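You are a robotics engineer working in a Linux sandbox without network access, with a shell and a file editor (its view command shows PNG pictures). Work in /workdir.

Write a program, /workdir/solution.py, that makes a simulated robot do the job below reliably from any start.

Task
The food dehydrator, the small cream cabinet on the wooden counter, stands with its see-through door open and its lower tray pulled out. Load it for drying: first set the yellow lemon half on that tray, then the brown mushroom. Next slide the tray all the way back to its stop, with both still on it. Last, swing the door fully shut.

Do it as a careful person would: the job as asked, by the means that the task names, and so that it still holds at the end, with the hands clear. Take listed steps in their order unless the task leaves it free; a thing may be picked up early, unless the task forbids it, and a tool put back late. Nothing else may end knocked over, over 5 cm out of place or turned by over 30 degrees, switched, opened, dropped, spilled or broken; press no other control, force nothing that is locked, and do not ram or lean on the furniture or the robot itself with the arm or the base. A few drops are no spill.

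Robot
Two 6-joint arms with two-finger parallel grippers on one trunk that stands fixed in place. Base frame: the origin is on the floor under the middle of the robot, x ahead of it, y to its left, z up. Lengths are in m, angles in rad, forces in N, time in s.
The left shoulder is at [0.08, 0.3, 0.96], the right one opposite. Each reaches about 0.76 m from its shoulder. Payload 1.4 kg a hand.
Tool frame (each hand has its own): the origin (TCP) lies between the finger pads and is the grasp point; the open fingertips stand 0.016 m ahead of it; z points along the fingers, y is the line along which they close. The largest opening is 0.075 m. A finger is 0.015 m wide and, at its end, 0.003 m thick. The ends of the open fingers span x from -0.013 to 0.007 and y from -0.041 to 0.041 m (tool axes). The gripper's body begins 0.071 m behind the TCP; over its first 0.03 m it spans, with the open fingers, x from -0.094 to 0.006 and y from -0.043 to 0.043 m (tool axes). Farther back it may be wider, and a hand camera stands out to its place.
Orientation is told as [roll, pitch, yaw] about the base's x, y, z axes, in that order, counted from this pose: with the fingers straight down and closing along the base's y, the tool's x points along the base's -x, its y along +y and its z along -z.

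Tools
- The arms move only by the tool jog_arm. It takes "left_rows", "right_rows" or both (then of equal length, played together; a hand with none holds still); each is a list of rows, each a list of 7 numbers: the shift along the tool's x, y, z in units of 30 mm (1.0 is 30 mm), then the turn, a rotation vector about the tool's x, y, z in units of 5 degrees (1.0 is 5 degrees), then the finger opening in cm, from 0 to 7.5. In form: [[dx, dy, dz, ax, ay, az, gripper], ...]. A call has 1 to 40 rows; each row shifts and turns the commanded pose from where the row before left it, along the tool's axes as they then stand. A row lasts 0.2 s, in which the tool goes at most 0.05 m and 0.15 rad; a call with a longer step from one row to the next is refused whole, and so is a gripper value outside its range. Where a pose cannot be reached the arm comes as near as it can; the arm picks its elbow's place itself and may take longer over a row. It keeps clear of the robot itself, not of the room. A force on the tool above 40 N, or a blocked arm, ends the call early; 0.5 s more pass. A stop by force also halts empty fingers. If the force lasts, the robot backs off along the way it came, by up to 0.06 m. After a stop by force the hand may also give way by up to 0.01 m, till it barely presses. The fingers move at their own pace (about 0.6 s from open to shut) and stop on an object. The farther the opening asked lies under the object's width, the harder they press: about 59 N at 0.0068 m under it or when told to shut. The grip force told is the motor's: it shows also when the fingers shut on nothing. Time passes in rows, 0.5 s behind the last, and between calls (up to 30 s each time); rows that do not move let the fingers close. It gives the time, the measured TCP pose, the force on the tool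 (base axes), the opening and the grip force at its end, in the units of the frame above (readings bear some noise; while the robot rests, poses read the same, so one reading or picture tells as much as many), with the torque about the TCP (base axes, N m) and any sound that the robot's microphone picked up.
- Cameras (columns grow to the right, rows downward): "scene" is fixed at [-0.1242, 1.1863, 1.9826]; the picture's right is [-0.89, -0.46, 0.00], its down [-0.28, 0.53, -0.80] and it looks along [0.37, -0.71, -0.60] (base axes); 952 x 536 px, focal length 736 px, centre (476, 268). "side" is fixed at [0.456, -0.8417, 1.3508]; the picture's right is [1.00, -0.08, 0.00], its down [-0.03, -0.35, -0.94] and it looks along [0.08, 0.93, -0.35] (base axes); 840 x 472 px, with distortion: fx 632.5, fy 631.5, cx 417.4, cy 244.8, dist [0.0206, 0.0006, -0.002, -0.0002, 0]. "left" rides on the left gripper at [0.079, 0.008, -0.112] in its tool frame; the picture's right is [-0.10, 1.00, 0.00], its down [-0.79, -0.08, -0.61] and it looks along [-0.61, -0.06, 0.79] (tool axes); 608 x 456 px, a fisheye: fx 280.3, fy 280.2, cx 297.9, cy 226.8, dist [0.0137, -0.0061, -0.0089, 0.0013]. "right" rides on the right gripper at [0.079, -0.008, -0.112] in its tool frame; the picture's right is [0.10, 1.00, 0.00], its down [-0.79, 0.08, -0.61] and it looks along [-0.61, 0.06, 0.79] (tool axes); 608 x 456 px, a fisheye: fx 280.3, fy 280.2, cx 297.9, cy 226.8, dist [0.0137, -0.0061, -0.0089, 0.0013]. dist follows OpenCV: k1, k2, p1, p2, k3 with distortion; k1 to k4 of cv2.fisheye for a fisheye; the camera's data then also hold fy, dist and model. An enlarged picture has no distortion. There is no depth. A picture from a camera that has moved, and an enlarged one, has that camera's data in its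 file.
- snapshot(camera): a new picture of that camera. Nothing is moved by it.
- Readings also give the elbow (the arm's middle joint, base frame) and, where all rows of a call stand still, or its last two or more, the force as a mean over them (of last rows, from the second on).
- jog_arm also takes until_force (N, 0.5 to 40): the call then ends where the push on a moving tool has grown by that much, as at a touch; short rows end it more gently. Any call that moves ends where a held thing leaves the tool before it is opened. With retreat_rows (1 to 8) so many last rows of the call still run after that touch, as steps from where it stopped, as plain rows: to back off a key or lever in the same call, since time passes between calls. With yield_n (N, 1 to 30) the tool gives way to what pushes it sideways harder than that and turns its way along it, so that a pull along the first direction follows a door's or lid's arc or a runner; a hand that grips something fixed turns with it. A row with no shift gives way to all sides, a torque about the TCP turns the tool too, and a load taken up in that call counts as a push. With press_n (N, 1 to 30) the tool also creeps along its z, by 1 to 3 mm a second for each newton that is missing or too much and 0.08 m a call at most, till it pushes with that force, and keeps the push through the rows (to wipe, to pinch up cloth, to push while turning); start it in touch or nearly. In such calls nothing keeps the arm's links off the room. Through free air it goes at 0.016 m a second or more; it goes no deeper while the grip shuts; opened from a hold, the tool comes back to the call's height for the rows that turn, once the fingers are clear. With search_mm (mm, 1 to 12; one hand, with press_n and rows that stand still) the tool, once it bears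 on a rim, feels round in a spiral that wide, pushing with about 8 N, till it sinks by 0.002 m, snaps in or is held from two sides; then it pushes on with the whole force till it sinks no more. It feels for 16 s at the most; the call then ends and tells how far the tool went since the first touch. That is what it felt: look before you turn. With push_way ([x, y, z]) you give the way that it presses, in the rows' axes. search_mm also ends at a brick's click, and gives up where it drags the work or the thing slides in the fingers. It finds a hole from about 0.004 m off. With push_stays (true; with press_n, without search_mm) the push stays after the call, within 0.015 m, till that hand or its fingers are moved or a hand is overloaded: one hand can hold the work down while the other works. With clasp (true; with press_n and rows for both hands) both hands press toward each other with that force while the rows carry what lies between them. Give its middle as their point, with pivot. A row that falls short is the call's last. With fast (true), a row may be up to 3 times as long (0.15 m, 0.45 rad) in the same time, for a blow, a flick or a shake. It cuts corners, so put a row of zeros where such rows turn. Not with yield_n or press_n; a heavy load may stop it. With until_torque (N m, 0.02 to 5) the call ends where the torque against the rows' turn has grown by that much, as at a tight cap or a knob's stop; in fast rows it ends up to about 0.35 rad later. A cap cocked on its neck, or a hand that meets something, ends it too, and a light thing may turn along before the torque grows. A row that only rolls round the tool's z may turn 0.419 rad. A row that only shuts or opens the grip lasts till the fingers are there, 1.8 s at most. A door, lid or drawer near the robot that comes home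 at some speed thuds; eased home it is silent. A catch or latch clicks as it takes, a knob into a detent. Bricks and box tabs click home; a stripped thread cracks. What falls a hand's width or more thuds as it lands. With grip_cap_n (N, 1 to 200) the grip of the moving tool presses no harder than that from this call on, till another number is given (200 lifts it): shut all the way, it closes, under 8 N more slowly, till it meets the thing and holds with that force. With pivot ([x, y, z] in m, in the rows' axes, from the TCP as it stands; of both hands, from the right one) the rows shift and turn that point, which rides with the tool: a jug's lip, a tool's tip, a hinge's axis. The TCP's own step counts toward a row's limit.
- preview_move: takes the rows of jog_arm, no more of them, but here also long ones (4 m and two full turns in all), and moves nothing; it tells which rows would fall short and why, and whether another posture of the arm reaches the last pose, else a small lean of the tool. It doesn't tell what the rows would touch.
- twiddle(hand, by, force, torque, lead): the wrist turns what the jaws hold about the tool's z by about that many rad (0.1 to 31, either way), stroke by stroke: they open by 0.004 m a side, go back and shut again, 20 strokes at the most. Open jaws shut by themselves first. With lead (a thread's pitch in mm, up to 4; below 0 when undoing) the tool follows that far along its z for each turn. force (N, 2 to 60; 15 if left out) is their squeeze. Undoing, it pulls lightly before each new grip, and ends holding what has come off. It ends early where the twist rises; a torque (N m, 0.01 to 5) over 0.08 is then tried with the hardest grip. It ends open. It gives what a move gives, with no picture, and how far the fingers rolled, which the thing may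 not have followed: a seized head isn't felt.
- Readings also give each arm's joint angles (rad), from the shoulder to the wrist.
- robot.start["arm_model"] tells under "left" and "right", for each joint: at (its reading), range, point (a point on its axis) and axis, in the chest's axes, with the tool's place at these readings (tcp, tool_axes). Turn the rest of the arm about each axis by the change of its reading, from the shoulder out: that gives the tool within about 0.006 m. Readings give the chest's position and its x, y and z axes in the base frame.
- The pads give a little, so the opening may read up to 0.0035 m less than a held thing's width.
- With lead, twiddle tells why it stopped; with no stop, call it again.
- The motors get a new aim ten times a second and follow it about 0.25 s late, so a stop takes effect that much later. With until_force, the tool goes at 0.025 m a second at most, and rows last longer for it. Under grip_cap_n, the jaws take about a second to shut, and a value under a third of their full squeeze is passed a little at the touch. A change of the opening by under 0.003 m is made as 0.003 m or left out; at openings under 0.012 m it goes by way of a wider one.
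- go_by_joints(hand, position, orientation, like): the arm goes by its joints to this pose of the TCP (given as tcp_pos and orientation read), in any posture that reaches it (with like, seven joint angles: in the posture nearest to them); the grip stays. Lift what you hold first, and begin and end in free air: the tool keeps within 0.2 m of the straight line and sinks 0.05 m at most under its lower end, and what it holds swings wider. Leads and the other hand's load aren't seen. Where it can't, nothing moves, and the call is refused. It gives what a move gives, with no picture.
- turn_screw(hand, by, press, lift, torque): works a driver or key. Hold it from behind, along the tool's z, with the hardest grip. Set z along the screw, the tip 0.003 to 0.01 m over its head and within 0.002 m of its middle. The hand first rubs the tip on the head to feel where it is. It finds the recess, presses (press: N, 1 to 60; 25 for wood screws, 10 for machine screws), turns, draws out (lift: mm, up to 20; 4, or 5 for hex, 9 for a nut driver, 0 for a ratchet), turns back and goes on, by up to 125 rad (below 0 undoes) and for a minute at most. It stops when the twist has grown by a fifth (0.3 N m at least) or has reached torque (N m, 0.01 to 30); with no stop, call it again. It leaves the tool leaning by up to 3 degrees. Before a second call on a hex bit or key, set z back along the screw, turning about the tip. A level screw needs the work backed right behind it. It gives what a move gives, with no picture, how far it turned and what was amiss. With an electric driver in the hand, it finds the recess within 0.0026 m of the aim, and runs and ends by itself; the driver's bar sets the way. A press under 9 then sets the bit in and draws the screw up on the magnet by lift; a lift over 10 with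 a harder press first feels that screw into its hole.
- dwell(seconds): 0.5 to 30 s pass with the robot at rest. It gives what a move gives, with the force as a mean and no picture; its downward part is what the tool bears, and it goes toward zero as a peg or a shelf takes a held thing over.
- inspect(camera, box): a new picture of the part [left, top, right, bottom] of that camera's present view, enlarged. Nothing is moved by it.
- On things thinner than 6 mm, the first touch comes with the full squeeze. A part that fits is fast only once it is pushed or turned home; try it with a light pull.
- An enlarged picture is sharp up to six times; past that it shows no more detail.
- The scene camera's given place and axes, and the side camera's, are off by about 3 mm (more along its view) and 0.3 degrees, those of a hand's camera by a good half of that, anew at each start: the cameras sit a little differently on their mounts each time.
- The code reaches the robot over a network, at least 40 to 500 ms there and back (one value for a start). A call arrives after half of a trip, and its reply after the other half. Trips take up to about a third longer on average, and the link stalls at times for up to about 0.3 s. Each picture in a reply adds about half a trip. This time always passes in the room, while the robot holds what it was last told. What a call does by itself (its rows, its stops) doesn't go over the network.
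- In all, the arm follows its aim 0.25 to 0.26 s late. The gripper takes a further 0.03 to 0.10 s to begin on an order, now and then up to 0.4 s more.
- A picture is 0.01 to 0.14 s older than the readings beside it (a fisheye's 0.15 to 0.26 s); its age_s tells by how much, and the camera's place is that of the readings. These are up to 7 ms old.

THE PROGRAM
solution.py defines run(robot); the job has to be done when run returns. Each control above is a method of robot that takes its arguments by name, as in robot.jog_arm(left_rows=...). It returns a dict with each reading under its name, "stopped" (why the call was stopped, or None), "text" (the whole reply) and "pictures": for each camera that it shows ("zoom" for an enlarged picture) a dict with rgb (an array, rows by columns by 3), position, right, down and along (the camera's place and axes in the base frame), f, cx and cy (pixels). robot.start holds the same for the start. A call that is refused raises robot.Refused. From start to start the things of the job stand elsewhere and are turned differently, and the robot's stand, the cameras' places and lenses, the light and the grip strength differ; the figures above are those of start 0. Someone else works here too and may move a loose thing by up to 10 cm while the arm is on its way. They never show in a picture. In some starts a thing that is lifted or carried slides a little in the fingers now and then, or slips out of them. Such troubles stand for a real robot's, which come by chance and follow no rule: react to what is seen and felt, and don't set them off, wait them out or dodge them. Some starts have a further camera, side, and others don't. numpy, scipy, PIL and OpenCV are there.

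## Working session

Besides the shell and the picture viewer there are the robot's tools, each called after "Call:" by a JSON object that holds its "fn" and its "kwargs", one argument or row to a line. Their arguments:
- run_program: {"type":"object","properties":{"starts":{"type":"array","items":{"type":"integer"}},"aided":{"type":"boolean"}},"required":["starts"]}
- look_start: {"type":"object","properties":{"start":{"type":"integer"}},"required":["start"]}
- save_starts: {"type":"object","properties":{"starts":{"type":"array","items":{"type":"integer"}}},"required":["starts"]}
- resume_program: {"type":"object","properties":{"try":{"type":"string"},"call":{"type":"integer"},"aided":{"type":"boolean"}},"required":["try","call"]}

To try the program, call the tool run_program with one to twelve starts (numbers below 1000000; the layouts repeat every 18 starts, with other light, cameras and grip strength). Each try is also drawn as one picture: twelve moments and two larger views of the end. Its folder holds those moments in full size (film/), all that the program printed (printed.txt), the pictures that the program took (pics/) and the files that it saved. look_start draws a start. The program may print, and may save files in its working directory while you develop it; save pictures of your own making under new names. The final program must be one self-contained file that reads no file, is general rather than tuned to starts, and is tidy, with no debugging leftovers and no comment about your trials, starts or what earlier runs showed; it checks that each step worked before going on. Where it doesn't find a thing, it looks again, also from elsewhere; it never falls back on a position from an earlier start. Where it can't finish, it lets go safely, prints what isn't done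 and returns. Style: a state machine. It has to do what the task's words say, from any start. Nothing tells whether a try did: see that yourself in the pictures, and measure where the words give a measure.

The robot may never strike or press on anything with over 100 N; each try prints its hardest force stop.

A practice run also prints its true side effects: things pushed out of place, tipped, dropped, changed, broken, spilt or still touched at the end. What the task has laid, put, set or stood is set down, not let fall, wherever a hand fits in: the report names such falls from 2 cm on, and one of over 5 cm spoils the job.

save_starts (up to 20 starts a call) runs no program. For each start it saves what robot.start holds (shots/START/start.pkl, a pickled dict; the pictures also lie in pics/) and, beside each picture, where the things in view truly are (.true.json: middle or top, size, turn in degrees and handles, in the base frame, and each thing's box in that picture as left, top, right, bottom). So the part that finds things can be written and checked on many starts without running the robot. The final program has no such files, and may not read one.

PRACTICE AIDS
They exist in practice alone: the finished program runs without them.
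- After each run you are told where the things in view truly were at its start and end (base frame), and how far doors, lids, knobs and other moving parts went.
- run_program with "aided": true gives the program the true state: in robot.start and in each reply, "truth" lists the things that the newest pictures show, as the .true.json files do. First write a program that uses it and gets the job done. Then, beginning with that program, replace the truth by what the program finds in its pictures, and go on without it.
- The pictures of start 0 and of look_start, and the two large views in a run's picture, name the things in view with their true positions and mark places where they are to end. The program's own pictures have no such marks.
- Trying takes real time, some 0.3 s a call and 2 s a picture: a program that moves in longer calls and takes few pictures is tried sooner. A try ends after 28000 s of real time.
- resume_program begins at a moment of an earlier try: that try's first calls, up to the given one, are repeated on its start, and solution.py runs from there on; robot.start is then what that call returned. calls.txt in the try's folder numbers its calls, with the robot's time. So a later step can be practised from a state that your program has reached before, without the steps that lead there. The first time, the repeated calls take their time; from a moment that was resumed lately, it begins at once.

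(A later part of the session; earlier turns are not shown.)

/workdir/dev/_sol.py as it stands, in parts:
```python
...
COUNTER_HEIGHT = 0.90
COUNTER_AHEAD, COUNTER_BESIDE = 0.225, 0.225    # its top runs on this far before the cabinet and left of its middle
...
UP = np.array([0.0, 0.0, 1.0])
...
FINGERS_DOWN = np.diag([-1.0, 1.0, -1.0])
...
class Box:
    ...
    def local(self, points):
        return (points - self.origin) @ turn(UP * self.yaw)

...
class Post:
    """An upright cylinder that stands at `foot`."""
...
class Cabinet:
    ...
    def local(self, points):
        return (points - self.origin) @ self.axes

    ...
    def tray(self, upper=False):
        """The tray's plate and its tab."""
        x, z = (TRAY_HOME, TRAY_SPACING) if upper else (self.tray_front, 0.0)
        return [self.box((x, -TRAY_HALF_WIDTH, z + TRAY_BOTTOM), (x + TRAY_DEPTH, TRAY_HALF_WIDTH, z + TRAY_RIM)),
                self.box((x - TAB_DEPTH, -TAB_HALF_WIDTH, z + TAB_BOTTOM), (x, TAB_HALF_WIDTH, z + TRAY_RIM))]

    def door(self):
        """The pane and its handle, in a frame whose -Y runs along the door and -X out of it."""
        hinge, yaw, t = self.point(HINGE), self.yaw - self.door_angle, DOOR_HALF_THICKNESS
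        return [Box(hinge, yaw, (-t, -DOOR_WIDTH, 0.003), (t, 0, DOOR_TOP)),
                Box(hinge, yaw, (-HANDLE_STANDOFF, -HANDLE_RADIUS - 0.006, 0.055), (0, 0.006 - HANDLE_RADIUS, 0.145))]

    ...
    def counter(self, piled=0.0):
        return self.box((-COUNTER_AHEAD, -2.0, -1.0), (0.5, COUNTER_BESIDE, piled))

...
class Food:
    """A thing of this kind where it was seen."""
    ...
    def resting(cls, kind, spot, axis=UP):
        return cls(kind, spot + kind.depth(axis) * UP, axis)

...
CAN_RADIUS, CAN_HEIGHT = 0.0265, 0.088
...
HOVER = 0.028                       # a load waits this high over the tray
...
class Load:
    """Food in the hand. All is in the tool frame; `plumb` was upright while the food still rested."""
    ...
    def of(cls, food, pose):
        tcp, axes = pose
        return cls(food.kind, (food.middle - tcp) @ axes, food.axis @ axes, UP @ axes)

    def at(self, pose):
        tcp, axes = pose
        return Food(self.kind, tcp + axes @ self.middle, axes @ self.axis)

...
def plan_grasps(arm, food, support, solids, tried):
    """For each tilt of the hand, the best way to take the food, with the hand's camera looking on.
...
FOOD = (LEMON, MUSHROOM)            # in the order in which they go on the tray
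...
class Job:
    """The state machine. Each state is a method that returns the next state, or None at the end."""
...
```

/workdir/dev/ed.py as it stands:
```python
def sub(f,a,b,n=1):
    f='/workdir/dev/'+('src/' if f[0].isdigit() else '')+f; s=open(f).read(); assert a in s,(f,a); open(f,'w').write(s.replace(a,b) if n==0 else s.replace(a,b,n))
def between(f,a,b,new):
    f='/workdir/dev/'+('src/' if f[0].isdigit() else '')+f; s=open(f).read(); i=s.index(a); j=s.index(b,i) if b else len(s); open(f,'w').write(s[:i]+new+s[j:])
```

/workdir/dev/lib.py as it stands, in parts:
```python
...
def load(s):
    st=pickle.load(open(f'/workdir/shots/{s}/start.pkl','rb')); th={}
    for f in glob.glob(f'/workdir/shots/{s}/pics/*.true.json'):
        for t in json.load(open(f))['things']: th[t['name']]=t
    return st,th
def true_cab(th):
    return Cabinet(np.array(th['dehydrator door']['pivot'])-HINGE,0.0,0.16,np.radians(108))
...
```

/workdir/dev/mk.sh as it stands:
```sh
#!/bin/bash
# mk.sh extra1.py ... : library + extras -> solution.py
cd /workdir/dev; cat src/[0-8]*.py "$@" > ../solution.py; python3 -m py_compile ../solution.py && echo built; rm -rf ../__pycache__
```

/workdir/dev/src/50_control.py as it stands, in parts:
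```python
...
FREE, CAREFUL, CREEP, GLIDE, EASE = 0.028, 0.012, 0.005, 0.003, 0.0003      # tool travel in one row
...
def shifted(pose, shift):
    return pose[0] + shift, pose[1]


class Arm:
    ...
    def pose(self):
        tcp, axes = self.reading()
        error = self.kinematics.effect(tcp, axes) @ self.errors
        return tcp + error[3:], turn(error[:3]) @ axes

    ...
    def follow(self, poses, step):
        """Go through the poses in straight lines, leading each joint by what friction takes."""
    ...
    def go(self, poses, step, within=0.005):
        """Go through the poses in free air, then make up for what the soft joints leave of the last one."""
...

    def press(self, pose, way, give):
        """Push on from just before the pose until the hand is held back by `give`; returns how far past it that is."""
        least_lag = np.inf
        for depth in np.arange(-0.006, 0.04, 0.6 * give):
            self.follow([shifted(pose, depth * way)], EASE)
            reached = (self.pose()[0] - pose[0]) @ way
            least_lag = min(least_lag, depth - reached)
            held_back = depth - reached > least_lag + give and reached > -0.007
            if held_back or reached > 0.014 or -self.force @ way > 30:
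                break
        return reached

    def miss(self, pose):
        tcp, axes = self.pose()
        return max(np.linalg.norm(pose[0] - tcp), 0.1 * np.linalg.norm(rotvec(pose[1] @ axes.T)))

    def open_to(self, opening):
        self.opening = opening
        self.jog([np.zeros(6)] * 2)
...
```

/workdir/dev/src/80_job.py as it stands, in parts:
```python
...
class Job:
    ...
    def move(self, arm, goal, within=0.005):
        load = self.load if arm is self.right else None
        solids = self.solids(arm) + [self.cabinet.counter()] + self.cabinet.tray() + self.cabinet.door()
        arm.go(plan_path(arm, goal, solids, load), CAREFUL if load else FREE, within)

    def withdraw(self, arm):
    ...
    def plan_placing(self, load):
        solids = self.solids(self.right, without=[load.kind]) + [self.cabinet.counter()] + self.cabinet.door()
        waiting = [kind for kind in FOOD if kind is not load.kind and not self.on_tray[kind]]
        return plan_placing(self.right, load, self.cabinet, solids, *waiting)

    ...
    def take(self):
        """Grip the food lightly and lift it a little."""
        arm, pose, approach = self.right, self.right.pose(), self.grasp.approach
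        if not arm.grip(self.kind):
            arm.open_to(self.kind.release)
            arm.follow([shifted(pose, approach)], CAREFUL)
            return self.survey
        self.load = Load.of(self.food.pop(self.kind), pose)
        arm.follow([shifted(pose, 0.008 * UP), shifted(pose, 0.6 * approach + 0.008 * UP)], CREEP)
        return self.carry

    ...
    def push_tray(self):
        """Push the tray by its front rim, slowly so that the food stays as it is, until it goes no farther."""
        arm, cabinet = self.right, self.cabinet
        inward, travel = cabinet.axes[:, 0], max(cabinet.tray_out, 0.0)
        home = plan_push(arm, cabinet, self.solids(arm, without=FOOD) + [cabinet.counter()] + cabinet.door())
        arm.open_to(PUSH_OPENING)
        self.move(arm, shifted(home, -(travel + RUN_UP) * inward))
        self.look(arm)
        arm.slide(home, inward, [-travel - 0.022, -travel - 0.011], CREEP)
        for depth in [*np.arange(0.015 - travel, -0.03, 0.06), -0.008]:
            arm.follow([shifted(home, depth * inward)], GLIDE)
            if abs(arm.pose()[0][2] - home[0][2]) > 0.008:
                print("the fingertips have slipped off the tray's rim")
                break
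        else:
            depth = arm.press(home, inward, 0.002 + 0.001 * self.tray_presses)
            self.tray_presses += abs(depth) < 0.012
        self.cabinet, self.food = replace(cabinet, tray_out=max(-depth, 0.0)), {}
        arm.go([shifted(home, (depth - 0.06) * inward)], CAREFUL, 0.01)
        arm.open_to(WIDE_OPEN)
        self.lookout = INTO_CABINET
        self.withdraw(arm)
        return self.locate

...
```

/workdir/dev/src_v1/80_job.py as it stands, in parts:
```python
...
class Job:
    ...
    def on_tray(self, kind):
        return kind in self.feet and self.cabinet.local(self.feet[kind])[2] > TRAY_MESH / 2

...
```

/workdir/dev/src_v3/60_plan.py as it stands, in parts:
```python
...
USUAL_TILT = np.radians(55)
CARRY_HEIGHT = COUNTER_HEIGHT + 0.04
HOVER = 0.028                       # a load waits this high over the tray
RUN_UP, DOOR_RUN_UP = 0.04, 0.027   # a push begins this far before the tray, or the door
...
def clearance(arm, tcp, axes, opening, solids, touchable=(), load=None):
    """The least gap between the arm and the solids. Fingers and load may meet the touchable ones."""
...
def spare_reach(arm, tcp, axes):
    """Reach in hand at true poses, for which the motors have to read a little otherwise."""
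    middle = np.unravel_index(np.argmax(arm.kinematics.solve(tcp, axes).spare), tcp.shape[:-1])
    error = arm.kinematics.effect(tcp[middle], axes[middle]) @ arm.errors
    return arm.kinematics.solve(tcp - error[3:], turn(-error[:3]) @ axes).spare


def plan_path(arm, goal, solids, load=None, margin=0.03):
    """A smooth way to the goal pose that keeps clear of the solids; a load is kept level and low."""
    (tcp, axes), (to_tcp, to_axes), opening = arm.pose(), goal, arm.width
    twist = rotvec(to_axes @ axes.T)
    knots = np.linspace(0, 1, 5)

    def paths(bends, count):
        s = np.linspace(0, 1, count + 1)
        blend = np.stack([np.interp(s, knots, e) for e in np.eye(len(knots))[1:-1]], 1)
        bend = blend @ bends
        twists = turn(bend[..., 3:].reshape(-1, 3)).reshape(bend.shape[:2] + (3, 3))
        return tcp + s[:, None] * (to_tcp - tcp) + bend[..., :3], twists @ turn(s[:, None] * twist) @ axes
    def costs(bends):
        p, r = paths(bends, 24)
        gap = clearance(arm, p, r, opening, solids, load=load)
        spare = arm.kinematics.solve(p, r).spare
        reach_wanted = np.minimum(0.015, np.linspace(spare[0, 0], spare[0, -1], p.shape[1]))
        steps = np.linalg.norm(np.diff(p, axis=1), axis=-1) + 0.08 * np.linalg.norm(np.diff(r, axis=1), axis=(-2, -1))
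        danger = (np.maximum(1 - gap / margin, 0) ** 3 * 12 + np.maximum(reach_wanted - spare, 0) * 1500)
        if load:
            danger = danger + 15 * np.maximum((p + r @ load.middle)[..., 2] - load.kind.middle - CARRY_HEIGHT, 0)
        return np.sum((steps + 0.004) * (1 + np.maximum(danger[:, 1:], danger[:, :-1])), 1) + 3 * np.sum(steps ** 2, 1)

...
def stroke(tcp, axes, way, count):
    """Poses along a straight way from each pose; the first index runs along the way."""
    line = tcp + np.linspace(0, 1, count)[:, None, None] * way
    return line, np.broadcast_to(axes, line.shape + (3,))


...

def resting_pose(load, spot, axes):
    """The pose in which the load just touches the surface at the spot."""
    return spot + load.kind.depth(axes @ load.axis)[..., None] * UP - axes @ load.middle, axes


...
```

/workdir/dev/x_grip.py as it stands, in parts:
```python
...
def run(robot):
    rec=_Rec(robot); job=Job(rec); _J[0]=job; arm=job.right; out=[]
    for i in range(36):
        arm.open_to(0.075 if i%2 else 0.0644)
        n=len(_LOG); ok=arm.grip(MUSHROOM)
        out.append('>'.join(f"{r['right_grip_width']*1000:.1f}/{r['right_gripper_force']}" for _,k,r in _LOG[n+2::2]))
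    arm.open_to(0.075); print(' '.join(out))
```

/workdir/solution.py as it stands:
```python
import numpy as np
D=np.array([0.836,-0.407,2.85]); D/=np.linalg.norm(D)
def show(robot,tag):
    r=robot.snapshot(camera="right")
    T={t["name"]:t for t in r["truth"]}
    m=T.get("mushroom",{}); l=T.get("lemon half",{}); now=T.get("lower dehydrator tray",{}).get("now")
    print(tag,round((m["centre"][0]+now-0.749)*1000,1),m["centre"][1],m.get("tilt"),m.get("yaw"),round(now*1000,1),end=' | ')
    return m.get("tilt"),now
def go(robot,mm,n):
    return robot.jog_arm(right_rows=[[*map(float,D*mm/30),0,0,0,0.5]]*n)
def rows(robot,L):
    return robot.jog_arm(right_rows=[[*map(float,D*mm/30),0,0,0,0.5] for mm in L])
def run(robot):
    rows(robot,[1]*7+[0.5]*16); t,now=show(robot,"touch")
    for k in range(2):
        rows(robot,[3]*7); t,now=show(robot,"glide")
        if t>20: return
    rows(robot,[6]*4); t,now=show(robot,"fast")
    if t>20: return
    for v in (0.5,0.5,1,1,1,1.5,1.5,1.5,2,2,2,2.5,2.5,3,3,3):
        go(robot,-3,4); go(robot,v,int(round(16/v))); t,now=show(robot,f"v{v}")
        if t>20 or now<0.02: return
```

Call:
{"fn": "resume_program", "kwargs": {
  "try": "045_start171",
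  "call": 62,
  "aided": true
}}

```text
start 171: the program ran to its end; ended at 170 s after 17 calls; force stops 0; side effects: dehydrator tray1 is still touched; picture: runs/048_start171/film.png
truly, at the start (base frame, m): lemon half middle [0.624, -0.323, 0.915], turned 114.0 degrees; lower dehydrator tray mesh top [0.64, 0.08, 0.943], turned -90.0 degrees; mushroom middle [0.478, -0.344, 0.922], turned 34.0 degrees; lower dehydrator tray middle [0.637, 0.08, 0.943], slid to 0.16 (shut 0.0, open 0.17); dehydrator door middle [0.526, 0.261, 1.0], turned to 108.0 degrees (shut 0.0, open 110.0); empty ginger ale can middle [0.55, -0.428, 0.944], turned -90.0 degrees; tumble dryer start button middle [0.451, 0.465, 0.76], slid to -0.0 (shut 0.0, open 0.002); empty lemonade can middle [0.56, -0.513, 0.944], turned -90.0 degrees; tumble dryer power button middle [0.451, 0.57, 0.76], slid to -0.0 (shut 0.0, open 0.002)
truly, at the end (base frame, m): lemon half middle [0.693, 0.094, 0.959], turned 167.0 degrees; lower dehydrator tray mesh top [0.723, 0.08, 0.943], turned -90.0 degrees; mushroom middle [0.704, 0.023, 0.967], turned 85.0 degrees; lower dehydrator tray middle [0.721, 0.08, 0.943], slid to 0.0767 (shut 0.0, open 0.17); dehydrator door middle [0.526, 0.261, 1.0], turned to 108.0 degrees (shut 0.0, open 110.0); dehydrator dial middle [0.659, -0.01, 1.13], turned to 0.0 degrees (shut 0.0, open 180.0); upper dehydrator tray middle [0.797, 0.08, 1.018], slid to 0.0 (shut 0.0, open 0.17); food dehydrator middle [0.8, 0.08, 1.03], turned -90.0 degrees; tumble dryer start button middle [0.451, 0.465, 0.76], slid to -0.0 (shut 0.0, open 0.002); tumble dryer power button middle [0.451, 0.57, 0.76], slid to -0.0 (shut 0.0, open 0.002); food dehydrator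 cord middle [0.999, -0.062, 0.933]; empty ginger ale can middle [0.55, -0.428, 0.944], turned -90.0 degrees
truly, parts that move: lower dehydrator tray slides from 0 (shut) to 170 (open) mm: 160 at the start, 76.7 to 160 on the way, 76.7 at the end; dehydrator door turns from 0 (shut) to 110 (open) degrees: 108 at the start, 108 to 108 on the way, 108 at the end; tumble dryer start button slides from 0 (shut) to 2 (open) mm: -0 at the start, -0 to -0 on the way, -0 at the end; tumble dryer power button slides from 0 (shut) to 2 (open) mm: -0 at the start, -0 to -0 on the way, -0 at the end; dehydrator dial turns from 0 (shut) to 180 (open) degrees: 0 at the start, 0 to 0 on the way, 0 at the end; upper dehydrator tray slides from 0 (shut) to 170 (open) mm: 0 at the start, 0 to 0 on the way, 0 at the end
touch -0.1 0.019 0 71.0 156.9 | glide -0.1 0.019 0 71.0 136.9 | glide 0.1 0.019 0 71.0 116.1 | fast 0.4 0.019 0 71.0 90.4 | v0.5 0.1 0.019 0 71.0 86.1 | v0.5 0.0 0.019 0 71.0 82.0 | v1 31.7 0.023 81 85.0 76.7 |
```

```bash
cd /workdir/dev; cat > t_door.py <<'E'
import sys,re,glob,numpy as np
for pat in sys.argv[1:]:
  for d in sorted(glob.glob(f'/workdir/runs/{pat}_start*')):
    try: L=open(d+'/dev.txt').read().split('\n')
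    except: continue
    for i,l in enumerate(L):
        if l.startswith('swing_door'):
            seq=[]
            j=i+1
            while j<len(L) and L[j].startswith(' ') and '  press' not in L[j]:
                m=re.search(r'(\w) at \[ *(\S+) .*miss \[ *(\S+) .* F \[ *(\S+) +(\S+)',L[j])
                if m: seq.append(f'{m[1]}{float(m[2]):.1f}/{-float(m[3]):.1f}/{-float(m[4]):.0f}')
                if 'click' in L[j]: seq.append('CLICK')
                if 'thud' in L[j]: seq.append('THUD')
                j+=1
            if j<len(L) and '  press' in L[j]: print(d[-12:],' '.join(s[1:] if s[0] in 'lr' else s for s in seq[2:]),seq[0][0],L[j].split()[-1])
E
python3 t_door.py 044 045
```

```text
044_start161 CLICK -34.5/-1.2/7 -32.6/-1.3/7 -31.5/-0.5/7 -29.1/-1.2/7 -27.8/-0.7/8 -26.4/-0.3/8 -24.1/-0.8/8 -23.6/0.5/10 -23.4/2.1/15 r 6.3
044_start162 CLICK -33.9/0.4/9 -32.4/0.7/8 -30.1/0.3/9 -28.7/0.6/7 -26.8/0.5/8 -24.4/-0.1/8 -22.4/-0.3/9 -21.5/0.7/3 -21.5/2.4/11 -21.1/3.8/12 l 6.4
044_start163 CLICK -34.9/0.7/8 -32.5/0.1/4 -30.5/-0.0/15 -29.4/0.6/8 -27.0/-0.0/8 -25.8/0.7/8 -24.2/0.8/8 -21.8/0.2/9 -20.3/0.6/8 -19.6/1.6/12 -19.4/3.2/12 r 8.8
044_start164 CLICK -36.2/2.7/6 -34.1/2.5/8 -32.5/2.6/8 -30.0/2.0/1 -28.3/2.1/6 -26.6/2.2/7 -24.9/2.3/7 -22.9/2.1/8 -21.7/2.7/10 -21.5/4.2/10 -21.4/5.9/9 l 6.0
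044_start165 -46.8/2.0/7 -34.9/0.9/7 -33.0/0.8/7 -31.9/1.5/14 -31.9/3.4/9 -32.0/5.2/7 r -4.0
044_start166 CLICK -33.3/-0.2/7 -32.0/0.3/7 -30.2/0.3/7 -28.7/0.6/7 -27.0/0.7/7 -24.8/0.3/9 -22.5/-0.2/10 -20.7/-0.1/8 -19.5/0.4/10 -19.4/2.1/10 -19.0/3.5/11 l 8.5
044_start167 CLICK -34.9/1.0/7 -33.1/1.0/-0 -31.3/1.0/6 -29.4/0.8/7 -27.8/1.0/6 -25.9/1.0/1 -24.9/1.8/9 -24.7/3.4/12 -24.6/5.1/12 l 3.3
044_start168 CLICK -35.7/0.9/10 -35.4/2.4/5 -33.5/2.3/6 -31.1/1.8/7 -29.2/1.7/10 -27.6/1.9/8 -26.1/2.2/7 -24.2/2.1/14 -23.0/2.6/7 -22.6/4.1/10 l 6.1
044_start169 CLICK -36.8/0.9/8 -35.5/1.4/3 -34.4/2.1/8 -31.9/1.5/5 -29.5/0.9/4 -28.5/1.7/8 -27.6/2.5/8 -27.5/4.2/9 r 2.4
045_start170 CLICK -38.8/1.0/8 -37.0/1.2/7 -34.5/0.5/7 -31.8/-0.3/8 -29.4/-0.9/8 -27.5/-1.0/-0 -26.3/-0.4/8 -25.5/0.6/9 -25.2/2.1/9 r 4.5
045_start171 CLICK -39.5/2.5/10 -37.4/2.5/3 -35.5/2.4/7 -33.8/2.5/7 -32.7/3.2/7 -30.1/2.3/7 -28.6/2.6/7 -27.0/2.9/7 -25.4/3.1/7 -24.5/4.0/7 -24.5/5.7/6 l 4.5
045_start172 CLICK -37.4/0.6/7 -37.2/2.5/7 -35.6/2.6/6 -33.9/2.7/8 -32.3/2.9/6 -29.9/2.3/8 -29.5/3.7/8 -28.3/4.4/7 -26.3/4.2/8 -24.7/4.3/7 -24.3/5.8/13 l 4.4
045_start173 -36.1/1.2/7 -35.6/2.7/7 CLICK -33.4/2.3/6 -30.9/1.6/6 -29.7/2.2/6 -27.8/2.2/7 -27.0/3.1/8 -24.2/2.1/7 -22.9/2.6/7 -21.0/2.5/7 -19.5/2.9/7 -17.8/3.0/7 -16.5/3.5/7 -15.1/3.9/7 -13.9/4.4/9 -13.7/6.0/9 l 13.2
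045_start174 CLICK -40.2/4.8/10 -38.4/5.1/8 -37.7/6.2/7 -34.3/4.6/11 -32.5/4.5/4 -31.0/4.9/8 -28.5/4.2/8 -27.1/4.6/8 -24.5/3.7/8 -22.5/3.6/9 -22.4/5.3/4 -22.1/6.8/10 l 5.2
045_start175 CLICK -37.3/0.2/7 -36.1/1.1/8 -34.5/1.2/6 -32.8/1.4/7 -31.0/1.4/6 -30.2/2.4/8 -28.5/2.5/8 -27.1/2.9/6 -25.7/3.2/7 -23.9/3.2/7 -22.5/3.6/6 -21.7/4.7/8 l 7.3
045_start176 -46.4/0.7/7 -35.1/-0.3/8 -34.4/1.0/8 -31.6/-0.0/8 -29.1/-0.8/8 -28.5/0.5/10 -28.3/2.1/10 -27.9/3.4/9 l -0.4
045_start177 -38.9/3.5/7 CLICK -37.4/3.9/7 -35.6/3.9/6 -34.4/4.5/7 -32.5/4.4/7 -31.3/5.0/8 -29.9/5.4/8 -27.8/5.2/8 -26.4/5.6/8 -25.4/6.4/9 -23.8/6.6/7 -22.0/6.6/8 -20.0/6.3/8 -18.5/6.7/8 -18.1/8.0/9 l 9.4
```

```bash
cd /workdir/dev; cp -r src src_v4; cat ed.py; sed -n 1,60p lib.py; cat smoke.py
```

```text
def sub(f,a,b,n=1):
    f='/workdir/dev/'+('src/' if f[0].isdigit() else '')+f; s=open(f).read(); assert a in s,(f,a); open(f,'w').write(s.replace(a,b) if n==0 else s.replace(a,b,n))
def between(f,a,b,new):
    f='/workdir/dev/'+('src/' if f[0].isdigit() else '')+f; s=open(f).read(); i=s.index(a); j=s.index(b,i) if b else len(s); open(f,'w').write(s[:i]+new+s[j:])
import glob, json, pickle, sys, os, time
_src=''.join(open(f).read() for f in sorted(glob.glob('/workdir/dev/src/[0-8]*.py')))
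open('/workdir/dev/_sol.py','w').write(_src)
sys.path.insert(0,'/workdir/dev')
from _sol import *
import _sol
np.set_printoptions(precision=4,suppress=True,linewidth=200)
def load(s):
    st=pickle.load(open(f'/workdir/shots/{s}/start.pkl','rb')); th={}
    for f in glob.glob(f'/workdir/shots/{s}/pics/*.true.json'):
        for t in json.load(open(f))['things']: th[t['name']]=t
    return st,th
def true_cab(th):
    return Cabinet(np.array(th['dehydrator door']['pivot'])-HINGE,0.0,0.16,np.radians(108))
def pose_of(r,h): return np.array(r[h+'_tcp_pos']), Rotation.from_euler('xyz',r[h+'_orientation']).as_matrix()@FINGERS_DOWN
def canvas(v,s=1):
    im=v.picture['rgb'][:,:,::-1].copy(); im[v.blocked>0]=im[v.blocked>0]//2+np.array([60,0,0],np.uint8)
    return cv2.resize(im,None,fx=s,fy=s,interpolation=cv2.INTER_CUBIC)
def dots(im,uv,col=(0,0,255),s=1,r=1):
    for u,w in np.reshape(uv,(-1,2)):
        if abs(u)<5000 and abs(w)<5000: cv2.circle(im,(int(((u+.5)*s-.5)*8),int(((w+.5)*s-.5)*8)),int(r*8),col,-1,cv2.LINE_AA,3)
def mont(ims,n,path='/workdir/dev/a.png'):
    h=max(i.shape[0] for i in ims);w=max(i.shape[1] for i in ims)
    ims=[cv2.copyMakeBorder(i,0,h-i.shape[0],0,w-i.shape[1],0) for i in ims]
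    while len(ims)%n: ims.append(np.zeros_like(ims[0]))
    cv2.imwrite(path,np.vstack([np.hstack(ims[i:i+n]) for i in range(0,len(ims),n)]))
def fixed_view(st,c):
    v=View(st['pictures'][c])
    for h in('left','right'):
        v.block(*Kinematics(st,h).balls(*pose_of(st,h),0.075),0.012)
    return v
def getlog(run):
    d=glob.glob(f'/workdir/runs/{int(run):03d}_start*') if str(run).isdigit() else [f'/workdir/runs/{run}']
    L=pickle.load(open(d[0]+'/log.pkl','rb'))
    files=sorted(glob.glob(d[0]+'/pics/*.png'))
    for n,k,r in L:
        for c,p in (r.get('pictures') or {}).items():
            f=next(f for f in files if f.endswith('_'+c+'.png')); files.remove(f); p['rgb']=cv2.imread(f)[:,:,::-1].copy()
    return L
def ik(K,tcp,axes):
    at=K.solve(tcp,axes); outward=np.cross(at.sideways,UP); fu=lambda v:np.arctan2(v@outward,v[2])
    a=fu(at.elbow-at.shoulder); b=fu(at.knuckle-at.elbow)-a+ELBOW_STRAIGHT; c=fu(at.wrist-at.knuckle)-a-b
    return np.array([np.arctan2(outward[1],outward[0]),a,b,(c+np.pi)%(2*np.pi)-np.pi,np.pi/2-np.arcsin(axes[:,2]@at.sideways),-np.arctan2(axes[:,1]@at.across,axes[:,0]@at.across)])
def cases(pat,fn):
    out=[]
    for f in sorted(glob.glob(f'/workdir/runs/{pat}/cases.pkl')):
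        for c in pickle.load(open(f,'rb')):
            if c['fn']!=fn: continue
            c['run']=f.split('/')[-2]; c['cab']=Cabinet(**c['cab']); out.append(c)
    return out
def views_of(c):
    vs=[]
    for p in c['views']:
        v=View({**p['pic'],'rgb':cv2.imdecode(p['pic']['rgb'],-1)}); v.blocked=cv2.imdecode(p['blocked'],-1); vs.append(v)
    return vs
def true_food(c,kind):
    t=c['truth'].get(kind.name); h=c['truth'].get('dehydrator door')
    return Food(kind,c['cab'].point(np.array(t['centre'])+[0,0,kind.middle-kind.height/2]-(np.array(h['pivot'])-HINGE)),UP)
def kind_of(c): return LEMON if c['kind'].startswith('lemon') else MUSHROOM
def crop(im,uv,r,s=1):
"""Loose replay: kinematic fake arm + pictures from the log nearest in pose; catches exceptions only."""
from lib import *
import tempfile
L=getlog(sys.argv[1]); st=L[0][2]
class Fake:
    class Refused(Exception): pass
    def __init__(s): s.start=st; s.r={k:v for k,v in st.items() if k!='pictures'}; s.P={h:pose_of(st,h) for h in('left','right')}
    def jog_arm(s,**k):
        for h in s.P:
            p,R=s.P[h]
            for row in k.get(h+'_rows',[]):
                assert np.linalg.norm(row[:3])*.03<=.05 and np.linalg.norm(row[3:6])*ROW_TURN<=.15,row
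                p=p+R@np.array(row[:3])*.03; R=R@turn(np.array(row[3:6])*ROW_TURN); s.r[h+'_grip_width']=row[6]/100 or .05; s.r[h+'_gripper_force']=3.*(row[6]<5.2)
            s.P[h]=p,R; s.r[h+'_tcp_pos']=p; s.r[h+'_orientation']=Rotation.from_matrix(R@FINGERS_DOWN).as_euler('xyz')
        return {**s.r,'stopped':None,'text':''}
    def snapshot(s,camera): return st if camera in('scene','side','left') else next(r for n,k,r in L if n=='snapshot' and k['camera']==camera)
    def inspect(s,camera,box): return min((x for x in L if x[0]=='inspect' and x[1]['camera']==camera),key=lambda x:np.abs(np.subtract(x[1]['box'],box)).sum())[2]
os.chdir(tempfile.mkdtemp()); G={}; exec(open('/workdir/dev/_sol.py').read()+open('/workdir/dev/x_dev.py').read(),G)
rec=G['_Rec'](Fake()); j=G['Job'](rec); G['_J'][0]=j
G['spot_food']=lambda v,c,f:f
G['Arm'].sight=lambda *a:True
t=time.time()
def do(n):
    global t
    r=getattr(j,n)(); print(n,'->',r and r.__name__,f"{time.time()-t:.1f}s", __import__("resource").getrusage(0).ru_maxrss//1024,"MB"); t=time.time()
for n in 'locate survey approach close_in take carry set_down'.split(): do(n)
j.kind=G['MUSHROOM']
for n in 'approach close_in take recover carry set_down push_tray swing_door check_door give_up'.split(): do(n)
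os.system('grep find_ dev.txt')
```

```bash
cd /workdir/dev; python3 - <<'E'
from ed import *
between('50_control.py','    def press(self','    def miss(','''    def press(self, pose, way, give):
        """Push on from just before the pose until the hand is held back by `give`; returns how far past it that is.

        Half as much will do if the force has grown too. Alone it won't, as the joints move in small jerks.
        """
        history = []
        for depth in np.arange(-0.006, 0.04, 0.6 * give):
            self.follow([shifted(pose, depth * way)], EASE)
            reached, force = (self.pose()[0] - pose[0]) @ way, -self.force @ way
            now = np.array([depth - reached, force])
            lag, strain = now - np.median(history or [now], 0)
            history.append(now)
            held_back = lag > (give / 2 if strain > 4 else give) and reached > -0.009
            if held_back or reached > 0.014 or force > 30:
                break
        return reached

''')
sub('60_plan.py','''def plan_path(arm, goal, solids, load=None, margin=0.03):
    """A smooth way to the goal pose that keeps clear of the solids; a load is kept level and low."""
    (tcp, axes), (to_tcp, to_axes), opening = arm.pose(), goal, arm.width
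''','''def plan_path(arm, goal, cabinet, solids, load=None, margin=0.03):
    """A smooth way to the goal pose that touches nothing. A load is kept level, low and off the counter's edge."""
    (tcp, axes), (to_tcp, to_axes), opening = arm.pose(), goal, arm.width
    solids = solids + [cabinet.counter()] + cabinet.tray() + cabinet.door()
''')
sub('60_plan.py','''            danger = danger + 15 * np.maximum((p + r @ load.middle)[..., 2] - load.kind.middle - CARRY_HEIGHT, 0)
''','''            x, _, z = np.moveaxis(cabinet.local(p + r @ load.middle), -1, 0)
            danger += 15 * np.maximum(z - load.kind.middle - CARRY_HEIGHT, 0)
            danger += 20 * np.maximum(CARRY_INSET - COUNTER_AHEAD - x, 0)
''')
sub('60_plan.py','CARRY_HEIGHT = COUNTER_HEIGHT + 0.04\n','CARRY_HEIGHT, CARRY_INSET = 0.04, 0.10      # a load travels no higher over the counter, and no nearer its edge\n')
sub('60_plan.py','''def resting_pose(load''','''def plan_lift(arm, load, approach, solids):
    """The poses that lift the load: straight up if there is room, else more or less back the way the hand came."""
    tcp, axes = shifted(arm.pose(), 0.008 * UP)
    back = np.linspace(0, 1, 4)
    ways = np.outer(back, 0.6 * approach) + np.outer(1 - back, 0.024 * UP)
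    line, along = stroke(tcp, axes, ways, 4)
    room = np.minimum(clearance(arm, line, along, arm.width, solids, load=load), spare_reach(arm, line, along) + 0.01)
    way = ways[np.argmax(np.minimum(room[1:], 0.012).sum(0) - 0.001 * back)]
    return [(tcp, axes), (tcp + way, axes)]


def resting_pose(load''')
sub('80_job.py','''        solids = self.solids(arm) + [self.cabinet.counter()] + self.cabinet.tray() + self.cabinet.door()
        arm.go(plan_path(arm, goal, solids, load), CAREFUL if load else FREE, within)
''','''        arm.go(plan_path(arm, goal, self.cabinet, self.solids(arm), load), CAREFUL if load else FREE, within)
''')
sub('80_job.py','''        arm.follow([shifted(pose, 0.008 * UP), shifted(pose, 0.6 * approach + 0.008 * UP)], CREEP)
''','''        arm.follow(plan_lift(arm, self.load, approach, self.solids(arm) + self.cabinet.tray()), CREEP)
''')
sub('80_job.py','''        for depth in [*np.arange(0.015 - travel, -0.03, 0.06), -0.008]:
''','''        arm.follow([shifted(home, min(0.008 - travel, -0.008) * inward)], EASE)
        for depth in [*np.arange(0.02 - travel, -0.03, 0.06), -0.008]:
''')
sub('80_job.py','''"""Push the tray by its front rim, slowly so that the food stays as it is, until it goes no farther."""''','''"""Push the tray by its front rim until it goes no farther. Any jolt may tip the food, so it is met gently."""''')
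E
grep -n "COUNTER_HEIGHT" src/*; python3 smoke.py 014_start1 2>&1 | tail -30
```

```text
src/00_head.py:23:COUNTER_HEIGHT = 0.90
src/30_cabinet.py:67:        origin = np.array([reach_from[0] + x, reach_from[1] + y, COUNTER_HEIGHT])
    find_door #4 108.0 true 108.0
    find_tray #8 160 true 0.16
    find_cans #8 [[-117.0, -324.0], [-111.0, -402.0], [-135.0, -630.0]]
    find_food #8 lemon half [ -71.3 -155.5   13.8] tilt 0 score 0.73 true [ -72. -156.   15.] tilt 0
    find_food #8 mushroom [-179.3 -177.    21.9] tilt 0 score 0.60 true [-180. -178.   22.] tilt 0
    find_door #116 108.0 true 108.0
locate -> survey 2.5s 259 MB
survey -> approach 5.9s 320 MB
approach -> close_in 5.1s 320 MB
close_in -> survey 0.1s 320 MB
take -> carry 0.0s 320 MB
carry -> set_down 3.1s 320 MB
set_down -> survey 0.0s 320 MB
approach -> close_in 5.3s 320 MB
close_in -> take 0.0s 320 MB
take -> carry 0.0s 320 MB
recover -> carry 0.0s 320 MB
carry -> set_down 3.4s 320 MB
set_down -> survey 0.0s 320 MB
push_tray -> locate 4.4s 362 MB
swing_door -> check_door 4.0s 362 MB
check_door -> swing_door 1.1s 362 MB
Not done: tray slid in, door shut
give_up -> None 0.0s 362 MB
```

```bash
cd /workdir/dev; cat > t_lift.py <<'E'
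from lib import *
class R: pass
for s in range(18):
    st,th=load(s); r=R(); r.start=st
    j=Job(r); j.cabinet=cab=true_cab(th); arm=j.right
    j.cans=[Post(np.array([*t['centre'][:2],0.9]),CAN_RADIUS,CAN_HEIGHT) for n,t in th.items() if ' can' in n]
    for k in FOOD: j.food[k]=Food.resting(k,np.array([*th[k.name]['centre'][:2],0.9]))
    def put(a,pose):
        a.readings[a.hand+'_tcp_pos']=pose[0]; a.readings[a.hand+'_orientation']=Rotation.from_matrix(pose[1]@FINGERS_DOWN).as_euler('xyz')
    out=f'{s:2d}'
    for k in FOOD:
        food=j.food[k]; j.kind=k
        solids=j.solids(arm,without=[k])+cab.tray()+cab.door()
        gs=plan_grasps(arm,food,cab.counter(),solids,[])
        g=max(sorted(gs,key=lambda g:g.worth)[-5:],key=lambda g:g.worth+min(g.merit,j.plan_placing(g.load).merit))
        put(arm,g.pose(food)); arm.readings['right_grip_width']=k.width
        ld=Load.of(j.food.pop(k),arm.pose())
        P=plan_lift(arm,ld,g.approach,j.solids(arm)+cab.tray()); lift=P[-1][0]-arm.pose()[0]; put(arm,P[-1])
        pl=j.plan_placing(ld); goal=shifted(resting_pose(ld,pl.spot,pl.axes),HOVER*UP)
        path=plan_path(arm,goal,cab,j.solids(arm),ld)
        X=np.array([cab.local(ld.at(p).foot) for p in [arm.pose()]+path])*1000
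        gap=clearance(arm,np.array([p[0] for p in path]),np.array([p[1] for p in path]),k.width,j.solids(arm)+cab.tray()+[cab.counter()],load=ld)
        out+=f' | {k.name[:3]} at {(cab.local(food.foot)[:2]*1000).round()} lift {(lift*1000).round()} X {X[:5,0].round().astype(int)} zmax {X[:,2].max():.0f} gap {gap.min()*1000:.0f}'
        j.food[k]=Food.resting(k,pl.spot); j.on_tray[k]=True
    print(out,flush=True)
E
python3 t_lift.py
```

```text
 0 | lem at [-132. -164.] lift [-7. -4. 32.] X [-139 -130 -121 -105  -89] zmax 80 gap 21 | mus at [ -36. -312.] lift [ 0.  0. 32.] X [-36 -37 -38 -50 -61] zmax 82 gap 21
 1 | lem at [ -72. -156.] lift [-9. -7. 39.] X [ -81  -91 -103 -111 -119] zmax 94 gap 20 | mus at [-180. -178.] lift [ 0.  0. 32.] X [-180 -173 -167 -162 -158] zmax 78 gap 21
 2 | lem at [ -74. -348.] lift [ 0.  0. 32.] X [-74 -74 -75 -72 -69] zmax 86 gap 21 | mus at [-197. -433.] lift [ 0.  0. 32.] X [-197 -160 -122 -102  -82] zmax 75 gap 21
 3 | lem at [-169. -140.] lift [ 0.  0. 32.] X [-169 -180 -191 -190 -188] zmax 84 gap 18 | mus at [-194. -267.] lift [ 0.  0. 32.] X [-194 -161 -128 -112  -97] zmax 80 gap 21
 4 | lem at [-140. -300.] lift [ 0.  0. 32.] X [-140 -129 -119 -105  -91] zmax 81 gap 21 | mus at [ -36. -316.] lift [ 0.  0. 32.] X [-36 -54 -72 -74 -76] zmax 82 gap 21
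 5 | lem at [-104. -209.] lift [ 0.  0. 32.] X [-104 -107 -111  -98  -85] zmax 87 gap 21 | mus at [-152. -378.] lift [ 0.  0. 32.] X [-152 -121  -90  -96 -103] zmax 73 gap 21
 6 | lem at [-135. -252.] lift [ 0.  0. 32.] X [-135 -127 -119 -122 -125] zmax 85 gap 21 | mus at [ -73. -360.] lift [ 0.  0. 32.] X [-73 -68 -62 -58 -54] zmax 79 gap 21
 7 | lem at [ -92. -260.] lift [ 0.  0. 32.] X [-92 -95 -99 -94 -89] zmax 82 gap 21 | mus at [-189. -421.] lift [ 0.  0. 32.] X [-189 -147 -105 -101  -97] zmax 76 gap 21
 8 | lem at [-140.  -65.] lift [-23.  -3.  31.] X [-163 -181 -199 -157 -114] zmax 107 gap 15 | mus at [-189. -276.] lift [ 0.  0. 32.] X [-189 -142  -94  -87  -79] zmax 76 gap 21
 9 | lem at [ -46. -403.] lift [ 0.  0. 32.] X [-46 -55 -63 -70 -78] zmax 79 gap 21 | mus at [-192. -424.] lift [ 0.  0. 32.] X [-192 -138  -83  -71  -60] zmax 77 gap 21
10 | lem at [-143. -294.] lift [ 0.  0. 32.] X [-143 -129 -116  -99  -83] zmax 80 gap 21 | mus at [ -41. -382.] lift [ 0.  0. 32.] X [-41 -52 -63 -62 -62] zmax 78 gap 21
11 | lem at [-170.  -60.] lift [-7. -3. 32.] X [-177 -179 -181 -150 -119] zmax 86 gap 18 | mus at [ -83. -156.] lift [-7. -9. 39.] X [-90 -83 -75 -79 -83] zmax 83 gap 17
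12 | lem at [-167. -323.] lift [ 0.  0. 32.] X [-167 -145 -122 -106  -89] zmax 76 gap 21 | mus at [ -37. -348.] lift [ 0.  0. 32.] X [-37 -38 -39 -53 -66] zmax 77 gap 21
13 | lem at [ -62. -276.] lift [ 0.  0. 32.] X [-62 -57 -52 -56 -60] zmax 81 gap 21 | mus at [ -49. -405.] lift [ 0.  0. 32.] X [-49 -66 -83 -85 -87] zmax 73 gap 21
14 | lem at [-186. -335.] lift [ 0.  0. 32.] X [-186 -150 -114 -101  -89] zmax 78 gap 21 | mus at [ -67. -389.] lift [ 0.  0. 32.] X [-67 -61 -54 -64 -74] zmax 77 gap 21
15 | lem at [ -37. -199.] lift [ 0.  0. 32.] X [-37 -55 -73 -69 -65] zmax 79 gap 21 | mus at [ -71. -335.] lift [ 0.  0. 32.] X [-71 -77 -82 -90 -98] zmax 78 gap 21
16 | lem at [-176. -218.] lift [ 0.  0. 32.] X [-176 -151 -126 -125 -124] zmax 84 gap 21 | mus at [-146. -374.] lift [ 0.  0. 32.] X [-146 -121  -96  -99 -101] zmax 77 gap 21
17 | lem at [ -80. -259.] lift [ 0.  0. 32.] X [-80 -85 -90 -87 -84] zmax 78 gap 21 | mus at [ -39. -499.] lift [-8. 13. 32.] X [-47 -46 -45 -55 -64] zmax 76 gap 21
```

```bash
cd /workdir/dev; python3 - <<'E'
from ed import *
sub('60_plan.py','danger += 20 * np.maximum(CARRY_INSET - COUNTER_AHEAD - x, 0)','danger += 8 * np.maximum(1 - (x + COUNTER_AHEAD) / CARRY_INSET, 0) ** 2')
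sub('60_plan.py','CARRY_HEIGHT, CARRY_INSET = 0.04, 0.10 ','CARRY_HEIGHT, CARRY_INSET = 0.04, 0.11 ')
E
sed -i 's/for s in range(18)/for s in (1,3,8,11,16,2)/' t_lift.py; python3 t_lift.py; ./mk.sh x_dev.py
```

```text
 1 | lem at [ -72. -156.] lift [-9. -7. 39.] X [-81 -82 -84 -78 -72] zmax 81 gap 21 | mus at [-180. -178.] lift [ 0.  0. 32.] X [-180 -161 -142 -124 -107] zmax 84 gap 21
 3 | lem at [-169. -140.] lift [ 0.  0. 32.] X [-169 -154 -139 -113  -88] zmax 79 gap 19 | mus at [-194. -267.] lift [ 0.  0. 32.] X [-194 -156 -118 -105  -91] zmax 83 gap 21
 8 | lem at [-140.  -65.] lift [-23.  -3.  31.] X [-163 -173 -184 -144 -105] zmax 116 gap 10 | mus at [-189. -276.] lift [ 0.  0. 32.] X [-189 -147 -106 -114 -122] zmax 79 gap 21
11 | lem at [-170.  -60.] lift [-7. -3. 32.] X [-177 -179 -181 -133  -84] zmax 106 gap 16 | mus at [ -83. -156.] lift [-7. -9. 39.] X [-90 -92 -94 -93 -93] zmax 80 gap 21
16 | lem at [-176. -218.] lift [ 0.  0. 32.] X [-176 -151 -126 -119 -112] zmax 78 gap 21 | mus at [-146. -374.] lift [ 0.  0. 32.] X [-146 -127 -108 -102  -96] zmax 75 gap 21
 2 | lem at [ -74. -348.] lift [ 0.  0. 32.] X [-74 -64 -54 -65 -75] zmax 79 gap 21 | mus at [-197. -433.] lift [ 0.  0. 32.] X [-197 -153 -108  -93  -79] zmax 74 gap 21
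built
```

```bash
cd /workdir/dev; python3 - <<'E'
from ed import *
sub('60_plan.py','danger += 15 * np.maximum(z - load.kind.middle - CARRY_HEIGHT, 0)','danger += 1.5 * np.maximum((z - load.kind.middle) / CARRY_HEIGHT - 1, 0) ** 2')
E
sed -i 's/for s in (1,3,8,11,16,2)/for s in (0,1,3,8,11,16,2,5)/' t_lift.py; python3 t_lift.py; ./mk.sh x_dev.py
```

```text
 0 | lem at [-132. -164.] lift [-7. -4. 32.] X [-139 -124 -110 -117 -123] zmax 73 gap 20 | mus at [ -36. -312.] lift [ 0.  0. 32.] X [-36 -40 -44 -44 -44] zmax 71 gap 21
 1 | lem at [ -72. -156.] lift [-9. -7. 39.] X [ -81  -89  -98 -105 -113] zmax 79 gap 12 | mus at [-180. -178.] lift [ 0.  0. 32.] X [-180 -153 -126 -115 -105] zmax 74 gap 21
 3 | lem at [-169. -140.] lift [ 0.  0. 32.] X [-169 -161 -154 -138 -122] zmax 74 gap 13 | mus at [-194. -267.] lift [ 0.  0. 32.] X [-194 -165 -136 -107  -78] zmax 76 gap 20
 8 | lem at [-140.  -65.] lift [-23.  -3.  31.] X [-163 -176 -189 -139  -88] zmax 82 gap 13 | mus at [-189. -276.] lift [ 0.  0. 32.] X [-189 -155 -121 -111 -100] zmax 74 gap 21
builtTraceback (most recent call last):
  File "/workdir/dev/t_lift.py", line 20, in <module>
    path=plan_path(arm,goal,cab,j.solids(arm),ld)
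  File "/workdir/dev/_sol.py", line 1176, in plan_path
    raise Blocked(f"no free way for the {arm.hand} arm")
_sol.Blocked: no free way for the right arm
```

```bash
cd /workdir/dev; cat > t_lift2.py <<'E'
from lib import *
import os
class R: pass
def put(a,pose):
    a.readings[a.hand+'_tcp_pos']=pose[0]; a.readings[a.hand+'_orientation']=Rotation.from_matrix(pose[1]@FINGERS_DOWN).as_euler('xyz')
for s in map(int,sys.argv[1:]):
    st,th=load(s); r=R(); r.start=st
    j=Job(r); j.cabinet=cab=true_cab(th); arm=j.right
    j.cans=[Post(np.array([*t['centre'][:2],0.9]),CAN_RADIUS,CAN_HEIGHT) for n,t in th.items() if ' can' in n]
    for k in FOOD: j.food[k]=Food.resting(k,np.array([*th[k.name]['centre'][:2],0.9]))
    for k in FOOD:
        food=j.food[k]; j.kind=k
        solids=j.solids(arm,without=[k])+cab.tray()+cab.door()
        gs=plan_grasps(arm,food,cab.counter(),solids,[])
        g=max(sorted(gs,key=lambda g:g.worth)[-5:],key=lambda g:g.worth+min(g.merit,j.plan_placing(g.load).merit))
        put(arm,g.pose(food)); arm.readings['right_grip_width']=k.width
        ld=Load.of(j.food.pop(k),arm.pose())
        P=plan_lift(arm,ld,g.approach,j.solids(arm)+cab.tray()); put(arm,P[-1])
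        pl=j.plan_placing(ld); goal=shifted(resting_pose(ld,pl.spot,pl.axes),HOVER*UP)
        res=[]; t=time.time()
        for n in range(8):
            try: path=[arm.pose()]+plan_path(arm,goal,cab,j.solids(arm),ld)
            except Blocked: res.append('BLOCKED'); continue
            X=np.array([cab.local(ld.at(p).foot) for p in path])*1000
            p=np.array([a[0]+u*(b[0]-a[0]) for a,b in zip(path,path[1:]) for u in np.arange(0,1,.2)]); Rr=np.array([a[1] for a in path[:-1] for u in range(5)])
            gap=clearance(arm,p,Rr,k.width,j.solids(arm)+cab.tray()+[cab.counter()],load=ld)
            res.append(f'{X[:,0].min():.0f}/{X[:,2].max():.0f}/{gap.min()*1000:.0f}')
        print(s,k.name[:3],(cab.local(food.foot)[:2]*1000).round(),' '.join(res),f'{(time.time()-t)/8:.1f}s',flush=True)
        j.food[k]=Food.resting(k,pl.spot); j.on_tray[k]=True
E
python3 - <<'E'
from ed import *
sub('60_plan.py','danger += 1.5 * np.maximum((z','danger += np.maximum((z')
sub('60_plan.py','''        danger = (np.maximum(1 - gap / margin, 0) ** 3 * 12 + np.maximum(reach_wanted - spare, 0) * 1500)
''','''        nearness = np.maximum(1 - gap / margin, 0)
        danger = 12 * nearness ** 3 + 100 * np.maximum(nearness - 0.6, 0) + 1500 * np.maximum(reach_wanted - spare, 0)
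''')
E
python3 t_lift2.py 1 3 8 11 0 17
```

```text
1 lem [ -72. -156.] -99/77/9 -125/80/9 -125/75/9 -104/83/9 -97/77/9 -111/75/9 -114/84/9 -96/72/9 2.8s
1 mus [-180. -178.] -180/73/21 -180/74/21 -180/74/21 -180/71/21 -180/74/21 -180/86/23 -180/71/21 -180/72/21 2.6s
3 lem [-169. -140.] -169/71/13 -169/75/13 -169/76/13 -169/77/13 -169/76/13 -194/75/12 -169/83/13 -169/79/13 2.6s
3 mus [-194. -267.] -194/74/21 -194/77/22 -194/71/20 -194/76/19 -194/75/21 -194/78/22 -194/72/21 -194/71/20 2.6s
8 lem [-140.  -65.] -188/82/3 -195/80/3 -189/96/3 -192/88/3 -199/119/3 -191/85/3 -202/74/3 -180/78/3 2.8s
8 mus [-189. -276.] -189/77/19 -189/78/19 -189/73/21 -189/76/21 -189/77/21 -189/73/20 -189/75/21 -189/76/22 2.5s
11 lem [-170.  -60.] -179/82/15 -189/75/15 -177/78/14 -192/90/14 -182/83/15 -177/87/15 -183/82/15 -177/76/15 2.7s
11 mus [ -83. -156.] -108/75/12 -122/82/12 -109/71/12 -96/78/12 -97/77/12 -99/78/12 -95/77/12 -92/75/12 2.8s
0 lem [-132. -164.] -139/73/16 -139/73/16 -139/76/16 -139/73/16 -139/73/16 -143/83/16 -139/76/16 -139/72/16 2.7s
0 mus [ -36. -312.] -96/77/22 -96/75/21 -107/75/21 -96/76/21 -96/71/21 -96/75/21 -96/75/19 -96/76/21 2.5s
17 lem [ -80. -259.] -87/78/22 -82/71/20 -80/73/21 -88/76/20 -108/82/20 -139/78/17 -98/74/20 -89/78/20 2.4s
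17 mus [ -39. -499.] -79/72/21 -70/74/21 -75/74/21 -69/72/21 -63/71/20 -72/73/21 -62/71/21 -77/75/21 2.4s
```

```bash
cd /workdir/dev; ./mk.sh x_dev.py; python3 smoke.py 014_start1 2>&1 | tail -4
```

```text
built
swing_door -> check_door 3.7s 360 MB
check_door -> swing_door 1.0s 360 MB
Not done: tray slid in, door shut
give_up -> None 0.0s 360 MB
```

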